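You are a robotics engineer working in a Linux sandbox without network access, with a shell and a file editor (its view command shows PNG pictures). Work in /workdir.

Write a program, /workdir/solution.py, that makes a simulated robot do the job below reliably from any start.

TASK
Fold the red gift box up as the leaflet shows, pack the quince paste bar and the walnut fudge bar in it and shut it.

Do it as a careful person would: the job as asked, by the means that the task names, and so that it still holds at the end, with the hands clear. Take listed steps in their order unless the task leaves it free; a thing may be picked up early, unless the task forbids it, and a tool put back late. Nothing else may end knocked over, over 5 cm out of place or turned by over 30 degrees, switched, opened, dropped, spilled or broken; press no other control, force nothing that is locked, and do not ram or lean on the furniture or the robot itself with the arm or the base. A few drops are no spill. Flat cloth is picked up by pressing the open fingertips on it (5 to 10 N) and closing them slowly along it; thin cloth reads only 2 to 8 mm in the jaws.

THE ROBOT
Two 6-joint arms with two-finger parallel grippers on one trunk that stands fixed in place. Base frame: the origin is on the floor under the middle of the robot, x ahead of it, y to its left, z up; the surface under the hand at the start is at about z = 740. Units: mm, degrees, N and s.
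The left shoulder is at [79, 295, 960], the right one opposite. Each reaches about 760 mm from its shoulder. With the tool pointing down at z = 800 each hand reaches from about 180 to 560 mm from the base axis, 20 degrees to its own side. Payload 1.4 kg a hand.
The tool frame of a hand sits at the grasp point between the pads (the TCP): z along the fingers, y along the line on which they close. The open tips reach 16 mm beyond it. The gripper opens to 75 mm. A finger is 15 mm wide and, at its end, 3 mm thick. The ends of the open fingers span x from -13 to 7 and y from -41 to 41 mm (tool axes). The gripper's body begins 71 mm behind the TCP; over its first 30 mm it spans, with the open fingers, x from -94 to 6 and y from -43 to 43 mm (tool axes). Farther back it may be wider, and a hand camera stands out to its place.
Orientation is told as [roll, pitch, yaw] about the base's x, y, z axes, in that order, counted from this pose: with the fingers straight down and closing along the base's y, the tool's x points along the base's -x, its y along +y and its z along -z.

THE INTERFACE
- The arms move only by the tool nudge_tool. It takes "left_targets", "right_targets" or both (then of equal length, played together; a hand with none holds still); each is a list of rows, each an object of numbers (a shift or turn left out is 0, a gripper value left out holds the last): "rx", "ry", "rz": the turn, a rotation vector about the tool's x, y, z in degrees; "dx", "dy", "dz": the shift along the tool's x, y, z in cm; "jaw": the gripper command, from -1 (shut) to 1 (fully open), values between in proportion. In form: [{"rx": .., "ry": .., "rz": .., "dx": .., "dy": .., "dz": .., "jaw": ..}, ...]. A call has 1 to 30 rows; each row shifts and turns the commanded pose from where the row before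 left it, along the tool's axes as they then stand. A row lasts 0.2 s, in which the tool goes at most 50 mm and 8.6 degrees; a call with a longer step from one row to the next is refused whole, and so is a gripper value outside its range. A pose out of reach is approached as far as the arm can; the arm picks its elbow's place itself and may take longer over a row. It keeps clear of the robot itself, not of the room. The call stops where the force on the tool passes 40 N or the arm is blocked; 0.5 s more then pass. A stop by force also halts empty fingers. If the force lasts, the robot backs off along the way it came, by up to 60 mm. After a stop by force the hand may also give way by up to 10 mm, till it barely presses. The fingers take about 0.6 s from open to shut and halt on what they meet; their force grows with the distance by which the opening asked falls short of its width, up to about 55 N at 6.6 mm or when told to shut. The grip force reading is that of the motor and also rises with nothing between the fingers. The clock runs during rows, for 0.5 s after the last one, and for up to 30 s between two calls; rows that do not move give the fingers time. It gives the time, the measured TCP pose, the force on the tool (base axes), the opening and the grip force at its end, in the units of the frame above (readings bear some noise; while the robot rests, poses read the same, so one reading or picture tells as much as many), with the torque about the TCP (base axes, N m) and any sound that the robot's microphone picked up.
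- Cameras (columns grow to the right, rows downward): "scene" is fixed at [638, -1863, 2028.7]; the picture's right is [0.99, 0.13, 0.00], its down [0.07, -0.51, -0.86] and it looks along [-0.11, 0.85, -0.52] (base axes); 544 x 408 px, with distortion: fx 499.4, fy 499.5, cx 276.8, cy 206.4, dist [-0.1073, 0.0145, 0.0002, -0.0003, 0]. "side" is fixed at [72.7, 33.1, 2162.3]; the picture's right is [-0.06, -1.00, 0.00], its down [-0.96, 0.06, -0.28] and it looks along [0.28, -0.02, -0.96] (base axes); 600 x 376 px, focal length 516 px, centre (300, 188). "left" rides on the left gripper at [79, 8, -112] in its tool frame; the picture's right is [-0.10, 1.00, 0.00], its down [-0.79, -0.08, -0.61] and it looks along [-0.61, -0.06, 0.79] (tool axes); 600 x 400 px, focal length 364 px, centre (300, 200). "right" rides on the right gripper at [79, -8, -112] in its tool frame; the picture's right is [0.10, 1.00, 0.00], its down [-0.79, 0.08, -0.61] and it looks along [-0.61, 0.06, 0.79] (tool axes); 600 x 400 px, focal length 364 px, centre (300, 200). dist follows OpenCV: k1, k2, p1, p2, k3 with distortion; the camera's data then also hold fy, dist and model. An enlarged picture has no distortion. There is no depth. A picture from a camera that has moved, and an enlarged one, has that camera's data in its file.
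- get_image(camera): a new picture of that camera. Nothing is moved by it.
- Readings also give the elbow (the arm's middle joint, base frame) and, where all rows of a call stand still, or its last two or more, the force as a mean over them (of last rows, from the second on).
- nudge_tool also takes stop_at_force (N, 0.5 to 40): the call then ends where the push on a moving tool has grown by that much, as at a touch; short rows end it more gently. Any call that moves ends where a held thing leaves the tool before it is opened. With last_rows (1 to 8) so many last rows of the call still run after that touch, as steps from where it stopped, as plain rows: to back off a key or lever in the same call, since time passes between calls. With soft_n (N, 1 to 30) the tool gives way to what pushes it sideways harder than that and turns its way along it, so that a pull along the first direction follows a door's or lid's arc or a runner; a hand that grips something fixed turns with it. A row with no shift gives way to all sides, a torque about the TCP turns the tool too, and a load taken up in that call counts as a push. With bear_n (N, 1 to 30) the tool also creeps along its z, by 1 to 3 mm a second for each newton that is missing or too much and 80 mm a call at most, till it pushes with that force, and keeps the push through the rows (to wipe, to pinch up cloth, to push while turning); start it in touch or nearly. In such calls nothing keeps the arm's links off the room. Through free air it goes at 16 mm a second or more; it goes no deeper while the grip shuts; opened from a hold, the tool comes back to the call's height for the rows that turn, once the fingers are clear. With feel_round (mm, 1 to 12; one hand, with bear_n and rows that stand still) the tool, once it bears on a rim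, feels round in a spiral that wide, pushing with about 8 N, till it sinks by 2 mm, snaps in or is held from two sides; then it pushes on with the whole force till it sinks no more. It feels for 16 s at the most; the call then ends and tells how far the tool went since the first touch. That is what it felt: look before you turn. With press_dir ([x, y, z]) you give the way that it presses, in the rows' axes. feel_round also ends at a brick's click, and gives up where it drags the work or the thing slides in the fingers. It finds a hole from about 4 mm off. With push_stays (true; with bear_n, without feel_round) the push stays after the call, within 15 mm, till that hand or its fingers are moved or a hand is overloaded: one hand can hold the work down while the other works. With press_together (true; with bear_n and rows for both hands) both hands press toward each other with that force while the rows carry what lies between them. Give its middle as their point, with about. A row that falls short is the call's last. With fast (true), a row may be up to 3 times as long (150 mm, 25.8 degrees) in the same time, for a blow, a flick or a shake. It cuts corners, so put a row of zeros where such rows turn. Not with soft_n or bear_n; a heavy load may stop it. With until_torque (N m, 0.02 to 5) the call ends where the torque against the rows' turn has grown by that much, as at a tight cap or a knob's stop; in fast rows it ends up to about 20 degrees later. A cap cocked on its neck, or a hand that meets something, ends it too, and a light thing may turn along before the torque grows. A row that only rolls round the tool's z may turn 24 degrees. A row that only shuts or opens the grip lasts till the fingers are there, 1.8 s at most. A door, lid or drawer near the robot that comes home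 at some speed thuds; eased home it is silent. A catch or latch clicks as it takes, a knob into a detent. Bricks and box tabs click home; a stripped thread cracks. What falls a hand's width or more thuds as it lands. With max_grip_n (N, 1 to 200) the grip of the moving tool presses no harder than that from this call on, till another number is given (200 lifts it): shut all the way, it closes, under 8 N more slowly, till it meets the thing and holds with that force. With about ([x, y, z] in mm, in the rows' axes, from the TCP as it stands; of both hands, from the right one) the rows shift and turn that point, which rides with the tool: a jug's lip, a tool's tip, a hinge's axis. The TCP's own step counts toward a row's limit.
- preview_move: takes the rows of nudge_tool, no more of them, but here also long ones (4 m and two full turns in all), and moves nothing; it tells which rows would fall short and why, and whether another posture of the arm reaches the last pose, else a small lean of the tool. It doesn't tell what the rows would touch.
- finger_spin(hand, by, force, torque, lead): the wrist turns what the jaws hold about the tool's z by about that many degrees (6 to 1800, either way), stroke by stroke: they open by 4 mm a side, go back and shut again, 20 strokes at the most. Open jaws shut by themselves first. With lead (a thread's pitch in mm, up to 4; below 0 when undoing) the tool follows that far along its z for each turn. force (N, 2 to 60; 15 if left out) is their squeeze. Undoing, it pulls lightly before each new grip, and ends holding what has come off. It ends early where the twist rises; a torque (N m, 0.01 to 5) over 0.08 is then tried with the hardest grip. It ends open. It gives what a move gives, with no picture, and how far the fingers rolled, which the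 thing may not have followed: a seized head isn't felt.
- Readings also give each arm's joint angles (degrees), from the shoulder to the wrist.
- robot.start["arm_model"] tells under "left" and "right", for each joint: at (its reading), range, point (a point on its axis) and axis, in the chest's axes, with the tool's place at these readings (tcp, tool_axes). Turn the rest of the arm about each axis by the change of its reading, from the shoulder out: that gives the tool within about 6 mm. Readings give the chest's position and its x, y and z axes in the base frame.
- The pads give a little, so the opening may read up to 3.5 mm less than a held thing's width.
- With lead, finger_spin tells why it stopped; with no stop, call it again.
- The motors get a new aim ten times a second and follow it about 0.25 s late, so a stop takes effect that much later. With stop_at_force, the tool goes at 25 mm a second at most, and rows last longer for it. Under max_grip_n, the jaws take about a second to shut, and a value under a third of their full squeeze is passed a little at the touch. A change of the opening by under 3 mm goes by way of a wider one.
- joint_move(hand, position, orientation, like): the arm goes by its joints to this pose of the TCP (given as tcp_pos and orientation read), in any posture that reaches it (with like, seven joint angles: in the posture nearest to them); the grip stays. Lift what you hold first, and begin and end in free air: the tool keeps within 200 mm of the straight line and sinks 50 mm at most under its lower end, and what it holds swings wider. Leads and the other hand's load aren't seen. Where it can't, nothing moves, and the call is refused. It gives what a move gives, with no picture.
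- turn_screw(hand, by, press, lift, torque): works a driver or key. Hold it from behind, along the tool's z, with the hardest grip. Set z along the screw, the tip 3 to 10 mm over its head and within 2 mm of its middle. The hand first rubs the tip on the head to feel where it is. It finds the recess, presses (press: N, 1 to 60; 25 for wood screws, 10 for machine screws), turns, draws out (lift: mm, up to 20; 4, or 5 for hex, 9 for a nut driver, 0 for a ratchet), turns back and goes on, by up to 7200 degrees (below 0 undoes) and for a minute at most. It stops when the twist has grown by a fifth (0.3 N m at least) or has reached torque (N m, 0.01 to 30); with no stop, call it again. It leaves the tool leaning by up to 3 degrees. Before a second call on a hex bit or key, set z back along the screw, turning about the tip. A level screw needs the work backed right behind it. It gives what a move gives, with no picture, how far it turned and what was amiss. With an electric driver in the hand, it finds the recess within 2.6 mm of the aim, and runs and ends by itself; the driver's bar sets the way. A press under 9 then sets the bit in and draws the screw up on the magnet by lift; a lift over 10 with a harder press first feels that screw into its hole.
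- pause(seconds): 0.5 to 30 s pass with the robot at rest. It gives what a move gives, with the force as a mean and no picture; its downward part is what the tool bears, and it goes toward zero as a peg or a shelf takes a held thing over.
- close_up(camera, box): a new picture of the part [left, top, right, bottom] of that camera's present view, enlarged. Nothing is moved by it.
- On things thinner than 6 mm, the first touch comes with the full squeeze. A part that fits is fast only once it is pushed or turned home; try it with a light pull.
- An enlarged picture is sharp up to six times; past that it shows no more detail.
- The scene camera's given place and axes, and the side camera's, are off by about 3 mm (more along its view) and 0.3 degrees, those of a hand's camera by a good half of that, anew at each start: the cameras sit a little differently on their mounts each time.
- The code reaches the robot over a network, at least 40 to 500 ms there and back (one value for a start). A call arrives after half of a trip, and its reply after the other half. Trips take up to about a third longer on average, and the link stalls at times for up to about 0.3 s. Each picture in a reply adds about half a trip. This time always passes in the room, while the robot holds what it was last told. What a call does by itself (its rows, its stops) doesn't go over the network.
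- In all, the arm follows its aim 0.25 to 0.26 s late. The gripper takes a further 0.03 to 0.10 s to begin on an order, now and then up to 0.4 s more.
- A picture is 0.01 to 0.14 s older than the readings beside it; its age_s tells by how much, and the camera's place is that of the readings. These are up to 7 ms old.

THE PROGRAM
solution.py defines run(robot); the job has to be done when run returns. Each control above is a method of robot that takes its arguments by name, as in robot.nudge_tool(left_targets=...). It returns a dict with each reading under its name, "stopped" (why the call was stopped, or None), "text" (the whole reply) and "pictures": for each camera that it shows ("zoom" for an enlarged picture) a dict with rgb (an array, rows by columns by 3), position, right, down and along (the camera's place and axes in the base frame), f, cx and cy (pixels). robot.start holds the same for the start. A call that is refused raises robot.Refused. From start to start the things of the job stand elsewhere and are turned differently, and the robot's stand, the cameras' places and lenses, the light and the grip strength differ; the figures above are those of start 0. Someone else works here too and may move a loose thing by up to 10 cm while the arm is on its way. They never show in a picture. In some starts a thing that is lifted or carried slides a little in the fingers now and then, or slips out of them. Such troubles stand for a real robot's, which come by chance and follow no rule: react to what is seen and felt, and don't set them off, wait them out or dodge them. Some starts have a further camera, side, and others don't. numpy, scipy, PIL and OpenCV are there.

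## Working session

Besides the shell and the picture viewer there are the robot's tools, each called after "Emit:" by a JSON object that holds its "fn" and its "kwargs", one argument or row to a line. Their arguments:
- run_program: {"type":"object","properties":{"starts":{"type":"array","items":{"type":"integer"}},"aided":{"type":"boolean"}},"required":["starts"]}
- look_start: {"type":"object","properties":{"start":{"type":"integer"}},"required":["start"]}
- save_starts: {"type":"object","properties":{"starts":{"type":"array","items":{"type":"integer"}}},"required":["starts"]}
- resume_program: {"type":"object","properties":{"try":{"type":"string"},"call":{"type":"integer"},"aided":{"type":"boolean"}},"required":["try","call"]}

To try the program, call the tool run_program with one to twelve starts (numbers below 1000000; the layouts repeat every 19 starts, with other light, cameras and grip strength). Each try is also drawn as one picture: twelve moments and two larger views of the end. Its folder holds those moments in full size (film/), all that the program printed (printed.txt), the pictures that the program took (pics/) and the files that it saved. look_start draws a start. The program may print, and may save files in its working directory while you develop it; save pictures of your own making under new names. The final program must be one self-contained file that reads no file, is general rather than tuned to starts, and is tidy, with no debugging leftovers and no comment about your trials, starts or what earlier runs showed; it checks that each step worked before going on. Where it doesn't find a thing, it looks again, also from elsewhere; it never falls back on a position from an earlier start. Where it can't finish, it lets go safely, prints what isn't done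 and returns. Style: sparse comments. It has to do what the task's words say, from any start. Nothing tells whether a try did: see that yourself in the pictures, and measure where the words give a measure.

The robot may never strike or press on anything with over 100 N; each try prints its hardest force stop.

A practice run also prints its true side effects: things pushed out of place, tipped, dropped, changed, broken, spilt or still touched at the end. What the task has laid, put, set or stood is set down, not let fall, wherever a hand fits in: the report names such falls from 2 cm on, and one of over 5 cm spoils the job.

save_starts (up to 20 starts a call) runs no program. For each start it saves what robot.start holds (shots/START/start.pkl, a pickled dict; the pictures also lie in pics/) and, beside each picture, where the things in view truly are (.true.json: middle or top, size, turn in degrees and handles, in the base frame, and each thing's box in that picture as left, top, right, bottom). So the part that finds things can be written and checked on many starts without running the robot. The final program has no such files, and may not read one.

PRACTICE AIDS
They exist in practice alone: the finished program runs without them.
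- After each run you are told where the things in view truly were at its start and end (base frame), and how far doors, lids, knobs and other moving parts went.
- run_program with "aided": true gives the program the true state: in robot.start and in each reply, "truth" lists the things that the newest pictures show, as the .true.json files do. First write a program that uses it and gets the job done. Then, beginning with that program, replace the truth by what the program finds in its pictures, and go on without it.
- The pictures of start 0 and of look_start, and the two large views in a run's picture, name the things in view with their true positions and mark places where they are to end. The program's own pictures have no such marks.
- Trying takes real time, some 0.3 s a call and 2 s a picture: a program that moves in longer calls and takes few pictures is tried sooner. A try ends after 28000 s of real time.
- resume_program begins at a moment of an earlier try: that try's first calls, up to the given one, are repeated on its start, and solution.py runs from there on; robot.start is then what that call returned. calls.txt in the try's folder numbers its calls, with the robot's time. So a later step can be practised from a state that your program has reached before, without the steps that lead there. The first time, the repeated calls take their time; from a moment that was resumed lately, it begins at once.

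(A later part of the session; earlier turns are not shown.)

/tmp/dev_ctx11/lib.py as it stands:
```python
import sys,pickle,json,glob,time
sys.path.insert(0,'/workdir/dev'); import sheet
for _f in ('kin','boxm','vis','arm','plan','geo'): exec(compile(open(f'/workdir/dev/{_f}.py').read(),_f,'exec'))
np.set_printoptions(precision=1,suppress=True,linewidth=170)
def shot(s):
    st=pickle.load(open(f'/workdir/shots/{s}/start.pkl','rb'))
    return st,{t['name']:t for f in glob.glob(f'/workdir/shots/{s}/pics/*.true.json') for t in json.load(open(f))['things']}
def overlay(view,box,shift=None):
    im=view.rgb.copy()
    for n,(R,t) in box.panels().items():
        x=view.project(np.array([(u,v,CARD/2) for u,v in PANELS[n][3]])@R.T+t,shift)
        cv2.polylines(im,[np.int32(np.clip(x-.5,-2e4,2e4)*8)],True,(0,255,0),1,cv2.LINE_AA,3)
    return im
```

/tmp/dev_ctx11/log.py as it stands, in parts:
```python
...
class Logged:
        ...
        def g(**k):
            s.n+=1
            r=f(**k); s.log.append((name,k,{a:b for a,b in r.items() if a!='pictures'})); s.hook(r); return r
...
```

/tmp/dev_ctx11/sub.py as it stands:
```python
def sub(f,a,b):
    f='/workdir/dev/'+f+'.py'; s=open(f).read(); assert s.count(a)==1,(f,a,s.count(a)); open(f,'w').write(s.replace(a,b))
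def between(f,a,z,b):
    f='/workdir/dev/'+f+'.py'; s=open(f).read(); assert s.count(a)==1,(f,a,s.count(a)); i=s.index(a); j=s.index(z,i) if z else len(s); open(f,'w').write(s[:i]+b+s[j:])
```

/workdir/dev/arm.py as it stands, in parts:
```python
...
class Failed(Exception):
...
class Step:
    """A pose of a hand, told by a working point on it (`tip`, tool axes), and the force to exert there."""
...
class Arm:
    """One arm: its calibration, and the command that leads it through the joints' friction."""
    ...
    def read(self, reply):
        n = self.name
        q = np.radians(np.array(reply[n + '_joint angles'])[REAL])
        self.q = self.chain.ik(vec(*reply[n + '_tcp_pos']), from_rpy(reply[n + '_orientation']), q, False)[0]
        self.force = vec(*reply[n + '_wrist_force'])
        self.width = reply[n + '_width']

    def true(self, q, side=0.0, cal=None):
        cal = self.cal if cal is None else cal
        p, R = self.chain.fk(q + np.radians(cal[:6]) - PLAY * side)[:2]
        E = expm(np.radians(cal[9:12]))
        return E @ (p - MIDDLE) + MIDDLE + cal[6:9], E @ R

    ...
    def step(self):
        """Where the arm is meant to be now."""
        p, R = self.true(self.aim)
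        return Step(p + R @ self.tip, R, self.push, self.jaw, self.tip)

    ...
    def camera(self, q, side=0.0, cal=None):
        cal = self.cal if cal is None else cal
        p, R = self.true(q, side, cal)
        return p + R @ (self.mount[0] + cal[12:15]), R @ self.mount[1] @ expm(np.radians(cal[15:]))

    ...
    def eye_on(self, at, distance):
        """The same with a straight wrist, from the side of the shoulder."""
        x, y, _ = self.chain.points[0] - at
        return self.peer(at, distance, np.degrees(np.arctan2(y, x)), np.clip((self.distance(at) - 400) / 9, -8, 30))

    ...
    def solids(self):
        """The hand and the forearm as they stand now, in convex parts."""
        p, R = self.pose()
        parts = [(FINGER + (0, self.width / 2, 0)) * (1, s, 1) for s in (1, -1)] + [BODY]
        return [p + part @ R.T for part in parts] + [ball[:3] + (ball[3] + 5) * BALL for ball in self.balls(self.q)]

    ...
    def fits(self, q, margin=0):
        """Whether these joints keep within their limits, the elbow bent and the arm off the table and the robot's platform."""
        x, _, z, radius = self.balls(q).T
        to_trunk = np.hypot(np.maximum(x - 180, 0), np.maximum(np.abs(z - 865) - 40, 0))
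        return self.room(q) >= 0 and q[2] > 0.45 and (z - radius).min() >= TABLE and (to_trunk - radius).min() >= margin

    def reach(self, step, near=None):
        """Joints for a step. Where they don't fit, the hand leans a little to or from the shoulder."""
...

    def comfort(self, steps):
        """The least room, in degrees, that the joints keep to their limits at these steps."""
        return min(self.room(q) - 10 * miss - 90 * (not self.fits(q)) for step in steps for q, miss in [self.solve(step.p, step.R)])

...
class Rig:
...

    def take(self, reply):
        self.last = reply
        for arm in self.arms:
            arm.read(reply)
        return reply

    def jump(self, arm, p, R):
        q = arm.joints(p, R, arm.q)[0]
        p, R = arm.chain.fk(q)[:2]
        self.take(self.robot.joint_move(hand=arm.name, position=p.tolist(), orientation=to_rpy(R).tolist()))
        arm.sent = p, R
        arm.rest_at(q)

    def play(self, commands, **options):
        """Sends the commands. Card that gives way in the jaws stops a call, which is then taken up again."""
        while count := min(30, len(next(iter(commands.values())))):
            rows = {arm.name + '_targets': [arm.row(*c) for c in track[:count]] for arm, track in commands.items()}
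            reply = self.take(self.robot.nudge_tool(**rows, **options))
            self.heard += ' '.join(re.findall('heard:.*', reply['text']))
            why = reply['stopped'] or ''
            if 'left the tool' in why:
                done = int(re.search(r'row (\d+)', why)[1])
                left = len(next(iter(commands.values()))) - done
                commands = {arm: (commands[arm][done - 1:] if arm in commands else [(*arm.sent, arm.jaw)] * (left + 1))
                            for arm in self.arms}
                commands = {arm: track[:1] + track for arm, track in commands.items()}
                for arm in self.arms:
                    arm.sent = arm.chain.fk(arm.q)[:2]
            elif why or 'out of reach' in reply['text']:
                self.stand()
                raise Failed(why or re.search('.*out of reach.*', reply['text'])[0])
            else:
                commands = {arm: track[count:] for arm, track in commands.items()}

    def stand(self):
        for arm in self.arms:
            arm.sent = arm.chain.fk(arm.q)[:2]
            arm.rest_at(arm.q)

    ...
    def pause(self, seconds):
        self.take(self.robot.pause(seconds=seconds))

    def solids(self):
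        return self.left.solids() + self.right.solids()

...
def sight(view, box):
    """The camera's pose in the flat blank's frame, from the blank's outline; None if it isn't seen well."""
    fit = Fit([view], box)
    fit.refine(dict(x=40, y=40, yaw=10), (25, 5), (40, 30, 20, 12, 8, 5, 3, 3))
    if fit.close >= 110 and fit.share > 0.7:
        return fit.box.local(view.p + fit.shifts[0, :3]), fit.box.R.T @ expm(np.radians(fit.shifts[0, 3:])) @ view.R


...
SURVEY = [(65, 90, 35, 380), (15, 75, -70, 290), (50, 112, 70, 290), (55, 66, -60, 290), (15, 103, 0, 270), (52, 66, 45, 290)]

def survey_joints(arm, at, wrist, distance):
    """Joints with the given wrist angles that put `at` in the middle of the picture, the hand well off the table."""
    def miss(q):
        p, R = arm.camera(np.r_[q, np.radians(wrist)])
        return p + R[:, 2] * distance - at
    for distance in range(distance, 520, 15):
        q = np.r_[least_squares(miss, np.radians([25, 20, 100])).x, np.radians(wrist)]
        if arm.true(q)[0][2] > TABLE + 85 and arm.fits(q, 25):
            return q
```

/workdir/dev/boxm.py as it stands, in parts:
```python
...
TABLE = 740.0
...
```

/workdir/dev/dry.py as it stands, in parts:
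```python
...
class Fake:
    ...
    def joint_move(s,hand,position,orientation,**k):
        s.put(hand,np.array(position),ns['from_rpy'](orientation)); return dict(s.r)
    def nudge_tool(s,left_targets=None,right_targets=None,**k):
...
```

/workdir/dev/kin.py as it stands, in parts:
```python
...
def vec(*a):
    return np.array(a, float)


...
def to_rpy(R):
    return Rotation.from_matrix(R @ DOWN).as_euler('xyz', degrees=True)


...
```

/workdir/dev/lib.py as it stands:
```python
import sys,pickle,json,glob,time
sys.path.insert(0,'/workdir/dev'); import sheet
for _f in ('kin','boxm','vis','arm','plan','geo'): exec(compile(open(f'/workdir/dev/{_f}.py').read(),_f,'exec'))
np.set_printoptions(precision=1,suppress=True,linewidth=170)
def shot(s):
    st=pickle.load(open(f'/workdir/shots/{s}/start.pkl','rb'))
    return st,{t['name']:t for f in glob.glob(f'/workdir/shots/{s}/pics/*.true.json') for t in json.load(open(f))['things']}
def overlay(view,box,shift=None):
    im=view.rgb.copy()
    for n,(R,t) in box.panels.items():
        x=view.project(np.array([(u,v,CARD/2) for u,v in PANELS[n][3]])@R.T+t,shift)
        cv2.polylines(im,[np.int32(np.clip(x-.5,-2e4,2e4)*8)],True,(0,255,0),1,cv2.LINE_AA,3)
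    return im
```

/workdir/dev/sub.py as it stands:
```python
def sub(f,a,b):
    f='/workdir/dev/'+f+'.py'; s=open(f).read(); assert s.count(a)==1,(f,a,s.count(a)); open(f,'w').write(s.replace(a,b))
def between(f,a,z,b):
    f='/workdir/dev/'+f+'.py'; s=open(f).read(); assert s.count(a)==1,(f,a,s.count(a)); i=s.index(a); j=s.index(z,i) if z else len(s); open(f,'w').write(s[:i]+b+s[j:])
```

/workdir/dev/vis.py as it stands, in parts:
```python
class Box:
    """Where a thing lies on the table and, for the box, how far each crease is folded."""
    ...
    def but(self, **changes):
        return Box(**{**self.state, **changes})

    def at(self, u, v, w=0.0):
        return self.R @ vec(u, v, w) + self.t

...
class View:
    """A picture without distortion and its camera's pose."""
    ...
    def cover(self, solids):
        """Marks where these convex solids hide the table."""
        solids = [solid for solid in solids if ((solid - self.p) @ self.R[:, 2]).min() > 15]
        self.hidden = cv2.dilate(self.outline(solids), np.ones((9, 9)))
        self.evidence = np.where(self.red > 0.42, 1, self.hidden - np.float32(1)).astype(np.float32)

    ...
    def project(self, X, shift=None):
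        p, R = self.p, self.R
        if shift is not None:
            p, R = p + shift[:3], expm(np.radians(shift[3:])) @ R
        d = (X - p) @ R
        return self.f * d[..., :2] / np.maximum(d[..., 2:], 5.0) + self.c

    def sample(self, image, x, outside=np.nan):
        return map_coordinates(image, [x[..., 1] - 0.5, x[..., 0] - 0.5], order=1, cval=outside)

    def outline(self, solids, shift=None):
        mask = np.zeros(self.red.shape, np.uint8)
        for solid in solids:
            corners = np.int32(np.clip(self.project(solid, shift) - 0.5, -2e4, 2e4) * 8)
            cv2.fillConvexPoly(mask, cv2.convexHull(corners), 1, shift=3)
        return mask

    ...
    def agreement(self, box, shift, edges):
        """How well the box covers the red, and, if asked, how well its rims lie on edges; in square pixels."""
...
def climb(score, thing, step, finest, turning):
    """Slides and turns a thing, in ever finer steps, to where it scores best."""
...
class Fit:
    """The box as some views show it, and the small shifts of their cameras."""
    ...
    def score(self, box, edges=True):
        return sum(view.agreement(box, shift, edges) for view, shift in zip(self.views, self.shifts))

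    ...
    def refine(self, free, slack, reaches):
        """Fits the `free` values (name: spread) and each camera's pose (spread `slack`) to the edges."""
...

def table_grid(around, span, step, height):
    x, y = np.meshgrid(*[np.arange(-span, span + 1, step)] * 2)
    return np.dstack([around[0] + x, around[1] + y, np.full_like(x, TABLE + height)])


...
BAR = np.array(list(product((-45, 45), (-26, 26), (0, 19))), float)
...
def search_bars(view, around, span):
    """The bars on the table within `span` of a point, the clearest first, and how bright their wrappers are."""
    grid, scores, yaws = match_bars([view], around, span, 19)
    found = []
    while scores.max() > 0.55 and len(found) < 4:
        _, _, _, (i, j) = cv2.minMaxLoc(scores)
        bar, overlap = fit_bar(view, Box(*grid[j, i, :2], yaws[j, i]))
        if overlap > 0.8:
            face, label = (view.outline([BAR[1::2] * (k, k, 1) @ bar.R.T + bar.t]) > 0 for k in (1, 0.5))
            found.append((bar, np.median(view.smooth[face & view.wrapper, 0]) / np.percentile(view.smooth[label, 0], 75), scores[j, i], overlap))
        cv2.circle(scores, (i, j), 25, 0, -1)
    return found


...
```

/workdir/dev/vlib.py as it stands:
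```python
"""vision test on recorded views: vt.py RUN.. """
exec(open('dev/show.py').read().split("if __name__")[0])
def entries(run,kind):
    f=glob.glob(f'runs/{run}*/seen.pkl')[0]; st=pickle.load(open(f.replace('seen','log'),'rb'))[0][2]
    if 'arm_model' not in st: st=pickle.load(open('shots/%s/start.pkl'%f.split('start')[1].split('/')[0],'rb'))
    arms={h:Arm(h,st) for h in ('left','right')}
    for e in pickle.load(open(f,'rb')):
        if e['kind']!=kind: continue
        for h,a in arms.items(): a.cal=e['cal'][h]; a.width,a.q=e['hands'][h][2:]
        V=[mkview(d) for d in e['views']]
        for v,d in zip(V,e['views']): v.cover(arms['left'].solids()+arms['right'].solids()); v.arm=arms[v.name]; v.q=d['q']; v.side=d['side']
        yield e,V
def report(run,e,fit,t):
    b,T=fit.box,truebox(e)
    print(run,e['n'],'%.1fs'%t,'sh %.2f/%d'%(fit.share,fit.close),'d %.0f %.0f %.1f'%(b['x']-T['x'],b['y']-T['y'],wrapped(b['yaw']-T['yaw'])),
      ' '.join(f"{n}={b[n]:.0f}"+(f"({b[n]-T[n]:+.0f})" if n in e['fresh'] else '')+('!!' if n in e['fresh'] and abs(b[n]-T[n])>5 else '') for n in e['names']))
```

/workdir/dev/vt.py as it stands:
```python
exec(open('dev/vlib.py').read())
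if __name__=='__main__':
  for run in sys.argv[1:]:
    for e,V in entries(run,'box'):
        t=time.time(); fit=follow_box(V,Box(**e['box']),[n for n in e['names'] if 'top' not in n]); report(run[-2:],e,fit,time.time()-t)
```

```bash
cd /workdir && cp -r dev /tmp/dev_ctx13a && cat > dev/t50.py <<'E'
exec(open('dev/vlib.py').read())
st,_=shot(0)
arms=[Arm(h,st) for h in ('left','right')]
def vis(arm,step,G):
    q=arm.reach(step); arm.q=q; arm.width=75
    v=View(st['pictures'][arm.name]); v.p,v.R=arm.camera(q); v.cover(arm.solids())
    ok=np.ones(G.shape[:2],bool)
    for d in product((-40,40),(-40,40),(0,)): ok&=v.sample(v.hidden,v.project(G+d),1)==0
    r=G-v.p; dist=np.linalg.norm(r,axis=2)
    return ok&(dist/(-r[...,2]/dist)<800), step.p.round(), np.degrees(q).round()
x,y=np.meshgrid(np.arange(260,700,20.),np.arange(-40,620,20.)); G=np.dstack([x,y,0*x+759])
cov=np.zeros(x.shape,int)
for i,(sx,sy,d) in enumerate(eval(sys.argv[1])):
    a=arms[0]
    ok,p,q=vis(a,a.eye_on(vec(sx,sy,TABLE),d),G); print((sx,sy),p,q); cov[(cov==0)&ok]=i+1
for r,yy in zip(cov[::-1],y[::-1,0]): print('%4d'%yy,''.join('.123456789'[c] for c in r))
E
python3 dev/t50.py "[(520,380,450),(400,460,450),(600,250,450),(400,200,450),(620,480,450),(500,100,470),(380,60,470)]"
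```

```text
(520, 380) [ 350.  363. 1003.] [-12.   8.  89.  75.  90.  -2.]Traceback (most recent call last):
  File "/workdir/dev/t50.py", line 15, in <module>
    ok,p,q=vis(a,a.eye_on(vec(sx,sy,TABLE),d),G); print((sx,sy),p,q); cov[(cov==0)&ok]=i+1
           ~~~^^^^^^^^^^^^^^^^^^^^^^^^^^^^^^^^^^
  File "/workdir/dev/t50.py", line 5, in vis
    q=arm.reach(step); arm.q=q; arm.width=75
  File "arm", line 187, in reach
NameError: name 'lean_note' is not defined
```

```bash
cd /workdir && cat >> dev/lib.py <<'E'
def dbg(a,q,m): return ' q %s'%np.degrees(q).round()
def lean_note(a,step,lean): print('== lean',a.name,lean,step.at.round())
E
sed -i 's/for i,(sx,sy,d) in/for i,(sx,sy,sz,az,pi) in/; s/a.eye_on(vec(sx,sy,TABLE),d)/Step(vec(sx,sy,sz),hand(az,pi),tip=(0,0,0))/' dev/t50.py; python3 dev/t50.py "[(400,330,1010,180,8),(300,330,1010,180,-8),(470,360,1010,180,15),(380,180,1020,140,5),(330,140,1020,150,-5)]"
```

```text
(400, 330) [ 400.  330. 1010.] [-5. 18. 75. 78. 89. -5.]
== lean left 2 [ 300.  330. 1010.]
(300, 330) [ 300.  330. 1010.] [-6.  9. 90. 87. 91. -5.]
(470, 360) [ 470.  360. 1010.] [-8. 30. 59. 76. 88. -8.]
(380, 180) [ 380.  180. 1020.] [ 22.  22.  69.  85.  88. -18.]
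== lean left 6 [ 330.  140. 1020.]
(330, 140) [ 330.  140. 1020.] [31. 19. 73. 87. 90.  1.]
 600 ................113333
 580 .......22.....11113333
 560 ...22222....1111133333
 540 ...22222...1111113333.
 520 ...2222....111113333..
 500 ...222.....1111.3333..
 480 ...22......111..333333
 460 ...22......1111113333.
 440 ...2222....111113333..
 420 ...222.....1111.3333..
 400 ...22......111..333333
 380 ..222......11111111111
 360 ..22222222111111111111
 340 ..22222222111111111111
 320 ..22222222111111111111
 300 ..22222222111111111111
 280 ..22222222111111111111
 260 ..222..22.111111111111
 240 ..222.....111143333344
 220 ..2222...511114333333.
 200 ..2222...5111113333333
 180 ..222...551111113333..
 160 .2222..5511111333333..
 140 .22222555111113333333.
 120 .22222554111111333333.
 100 .2222224441111113333..
  80 ...2222244411111..3...
  60 ....4222444411111.....
  40 ...444422444441144....
  20 ..444454225444444444..
   0 .444445544554444444...
 -20 444444.5.4.5544444....
 -40 444444......55444.....
```

```bash
cd /workdir && python3 - <<'E'
import sys; sys.path.insert(0,'/workdir/dev')
from sub import *

# ---- vis
sub('vis','''            found.append((bar, np.median(view.smooth[face & view.wrapper, 0]) / np.percentile(view.smooth[label, 0], 75), scores[j, i], overlap))
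''','''            found.append(bar.but(shade=np.median(view.smooth[face & view.wrapper, 0]) / np.percentile(view.smooth[label, 0], 75)))
''')
sub('vis','''the clearest first, and how bright their wrappers are."""''','''the clearest first, each with its wrapper's shade."""''')
sub('vis','''            face, label = (view.outline([BAR[1::2] * (k, k, 1) @ bar.R.T + bar.t]) > 0 for k in (1, 0.5))
''','''            face, label = (view.outline([BAR * (k, k, 1) @ bar.R.T + bar.t]) > 0 for k in (1, 0.5))
''') if 0 else None
sub('vis','''def table_grid(''','''def hunt_box(views, box):
    """The box's rough place when it is far from where it was."""
    fit = Fit(views, box)
    starts = [box.but(x=box['x'] + dx, y=box['y'] + dy, yaw=box['yaw'] + by)
              for dx, dy, by in product((-100, 0, 100), (-130, 0, 130), (-45, 0, 45))]
    return max((climb(lambda box: fit.score(box, False), start, 32, 5, 0.5) for start in starts), key=lambda result: result[1])[0]


def table_grid(''')

# ---- arm
sub('arm','''    def take(self, reply):
        self.last = reply
        for arm in self.arms:
            arm.read(reply)
        return reply
''','''    def order(self, control, **arguments):
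        try:
            reply = self.last = control(**arguments)
        except self.robot.Refused as why:
            self.stand()
            raise Failed(str(why))
        for arm in self.arms:
            arm.read(reply)
        return reply
''')
sub('arm','self.take(self.robot.joint_move(hand=arm.name, position=p.tolist(), orientation=to_rpy(R).tolist()))','self.order(self.robot.joint_move, hand=arm.name, position=p.tolist(), orientation=to_rpy(R).tolist())')
sub('arm','self.take(self.robot.nudge_tool(**rows, **options))','self.order(self.robot.nudge_tool, **rows, **options)')
sub('arm','self.take(self.robot.pause(seconds=seconds))','self.order(self.robot.pause, seconds=seconds)')
sub('arm','''    def comfort(self''','''    def level_way(self, goal):
        """Steps along the straight line in the joints' space, but all at the goal's height."""
        end = self.reach(goal)
        poses = [self.true(self.aim + (end - self.aim) * s) for s in np.linspace(0, 1, 6)[1:]]
        return [Step(vec(*(p + R @ goal.tip)[:2], goal.at[2]), R, tip=goal.tip) for p, R in poses]

    def comfort(self''')
sub('arm','''    fit = Fit([view], box)
    fit.refine(''','''    fit = Fit([view], climb(lambda box: view.agreement(box, None, False), box, 16, 3, 0.5)[0])
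    fit.refine(''')
between('arm','def survey_joints(',None,'''def survey_step(arm, at, wrist, distance):
    """A pose with the given wrist angles that has `at` near the middle of the picture, well off the table and the trunk."""
    def miss(q):
        p, R = arm.camera(np.r_[q, np.radians(wrist)])
        return p + R[:, 2] * distance - at - (ahead, 0, 0)
    for ahead, distance in product((0, 40, 80, 120), range(distance, 520, 15)):
        q = np.r_[least_squares(miss, np.radians([25, 20, 100])).x, np.radians(wrist)]
        p, R = arm.true(q)
        if p[2] > TABLE + 85 and p[0] > 215 and arm.camera(q)[0][0] > 110 and arm.fits(q, 25):
            return Step(p, R, jaw=1, tip=(0, 0, 0))
    raise Failed('no pose to look from')
''')
E
cat > dev/t51.py <<'E'
exec(open('dev/lib.py').read())
for s in range(19):
    st,T=shot(s); b=T['red gift box']; box=Box(*b['centre'][:2],b['yaw']); out=[]
    for h in ('left','right'):
        a=Arm(h,st)
        for *w,d in SURVEY:
            try:
                at=box.at(0,20); p=survey_step(a,at,w,d); q=a.reach(p); c,R=a.camera(q); g=c+R[:,2]*(c[2]-TABLE)/-R[2,2]
                out.append('%3.0f/%3.0f/%3.0f'%(g[0]-at[0],np.linalg.norm(g-c),p.p[0]))
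            except Failed: out.append('  ---  ')
    print(s,*out)
E
python3 dev/t51.py; python3 - <<'E'
exec(open('dev/lib.py').read())
st,_=shot(0); print(np.array(st['arm_model']['left']['range']))
E
```

```text
0   0/380/277  -0/320/384  80/320/364   0/320/397  80/330/353  -0/290/356   0/380/279  -0/335/439 120/350/358  -0/335/449  40/345/332  -0/290/351
1   0/380/328  -0/320/407   0/320/348   0/320/418  40/330/357  -0/290/405   0/380/322  -0/350/494  80/365/352  -0/350/502   0/375/332   0/290/393
2   0/380/342  -0/335/465   0/320/350  -0/335/476  -0/330/356  -0/290/418   0/380/341  -0/335/480   0/440/236  -0/335/489  -0/345/351  -0/290/416
3   0/380/292  -0/335/461  80/470/228  -0/350/467   0/345/317  -0/290/363   0/380/292  -0/320/384  40/320/345   0/320/397  80/330/363  -0/290/371
4   0/380/293  -0/320/436  80/335/355  -0/320/446  40/330/346  -0/290/367   0/380/292  -0/320/424  40/425/235  -0/320/436  40/330/342  -0/290/368
5   0/380/290  -0/320/424  40/425/231  -0/320/435  40/330/340  -0/290/365   0/380/290  -0/320/431  80/335/353  -0/320/441  40/330/343  -0/290/365
6   0/380/311  -0/320/395   0/320/326   0/320/408  40/330/342  -0/290/389   0/380/307  -0/350/476  80/350/349   0/350/485   0/360/326  -0/290/378
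7   0/380/325  -0/320/448   0/320/333   0/320/457   0/330/335  -0/290/401   0/380/324  -0/335/471  40/335/350  -0/335/480   0/345/338  -0/290/398
8   0/380/292  -0/320/435  80/335/355  -0/320/445  40/330/346  -0/290/367   0/380/293  -0/320/425  40/425/235  -0/320/436  40/330/342  -0/290/368
9  -0/380/230   0/320/323  80/305/331   0/305/349 120/330/340  -0/290/313   0/380/239  -0/335/407   ---    -0/335/417  80/345/328  -0/290/308
10   0/380/311  -0/320/420  40/320/361   0/320/432  40/330/351  -0/290/388   0/380/310  -0/335/466  80/350/356  -0/335/475   0/345/329  -0/290/383
11   0/380/283  -0/320/395  40/320/328   0/320/407  80/330/360  -0/290/361   0/380/285  -0/335/441  80/455/234  -0/335/451  40/345/336  -0/290/357
12   0/380/307  -0/320/401   0/410/231   0/320/413  40/330/341  -0/290/385   0/380/305  -0/335/472  80/350/347  -0/350/478   0/345/329  -0/290/377
13   0/380/272   0/320/331  40/305/346   0/320/346  80/315/348  -0/290/353  -0/380/273  -0/350/453   ---    -0/350/461  40/375/321  -0/290/342
14   0/380/342  -0/320/405   0/305/381   0/320/416  40/330/365  -0/290/416   0/380/331  -0/350/510  80/500/245  -0/365/515   0/375/346  -0/290/402
15   0/380/290  -0/320/394  40/320/338   0/320/407  80/330/365  -0/290/368   0/380/291  -0/335/450  80/335/347  -0/335/460  40/345/344  -0/290/363
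16   0/380/239  -0/320/383 120/320/346  -0/320/395  80/330/327  -0/290/313   0/380/238  -0/320/374 120/320/349  -0/320/387 120/330/357  -0/290/314
17   0/380/314  -0/335/455  40/335/341  -0/335/465   0/330/336  -0/290/389   0/380/315  -0/320/445  40/320/359   0/335/448  40/330/363  -0/290/390
18   0/380/217  -0/320/334 120/320/333   0/320/350   ---    -0/290/296   0/380/223  -0/320/383   ---    -0/320/393 120/345/339  -0/290/294
[[-148.  173.]
 [ -88.  118.]
 [   0.    0.]
 [   2.  175.]
 [ -88.   88.]
 [   2.  178.]
 [-118.  118.]]
```

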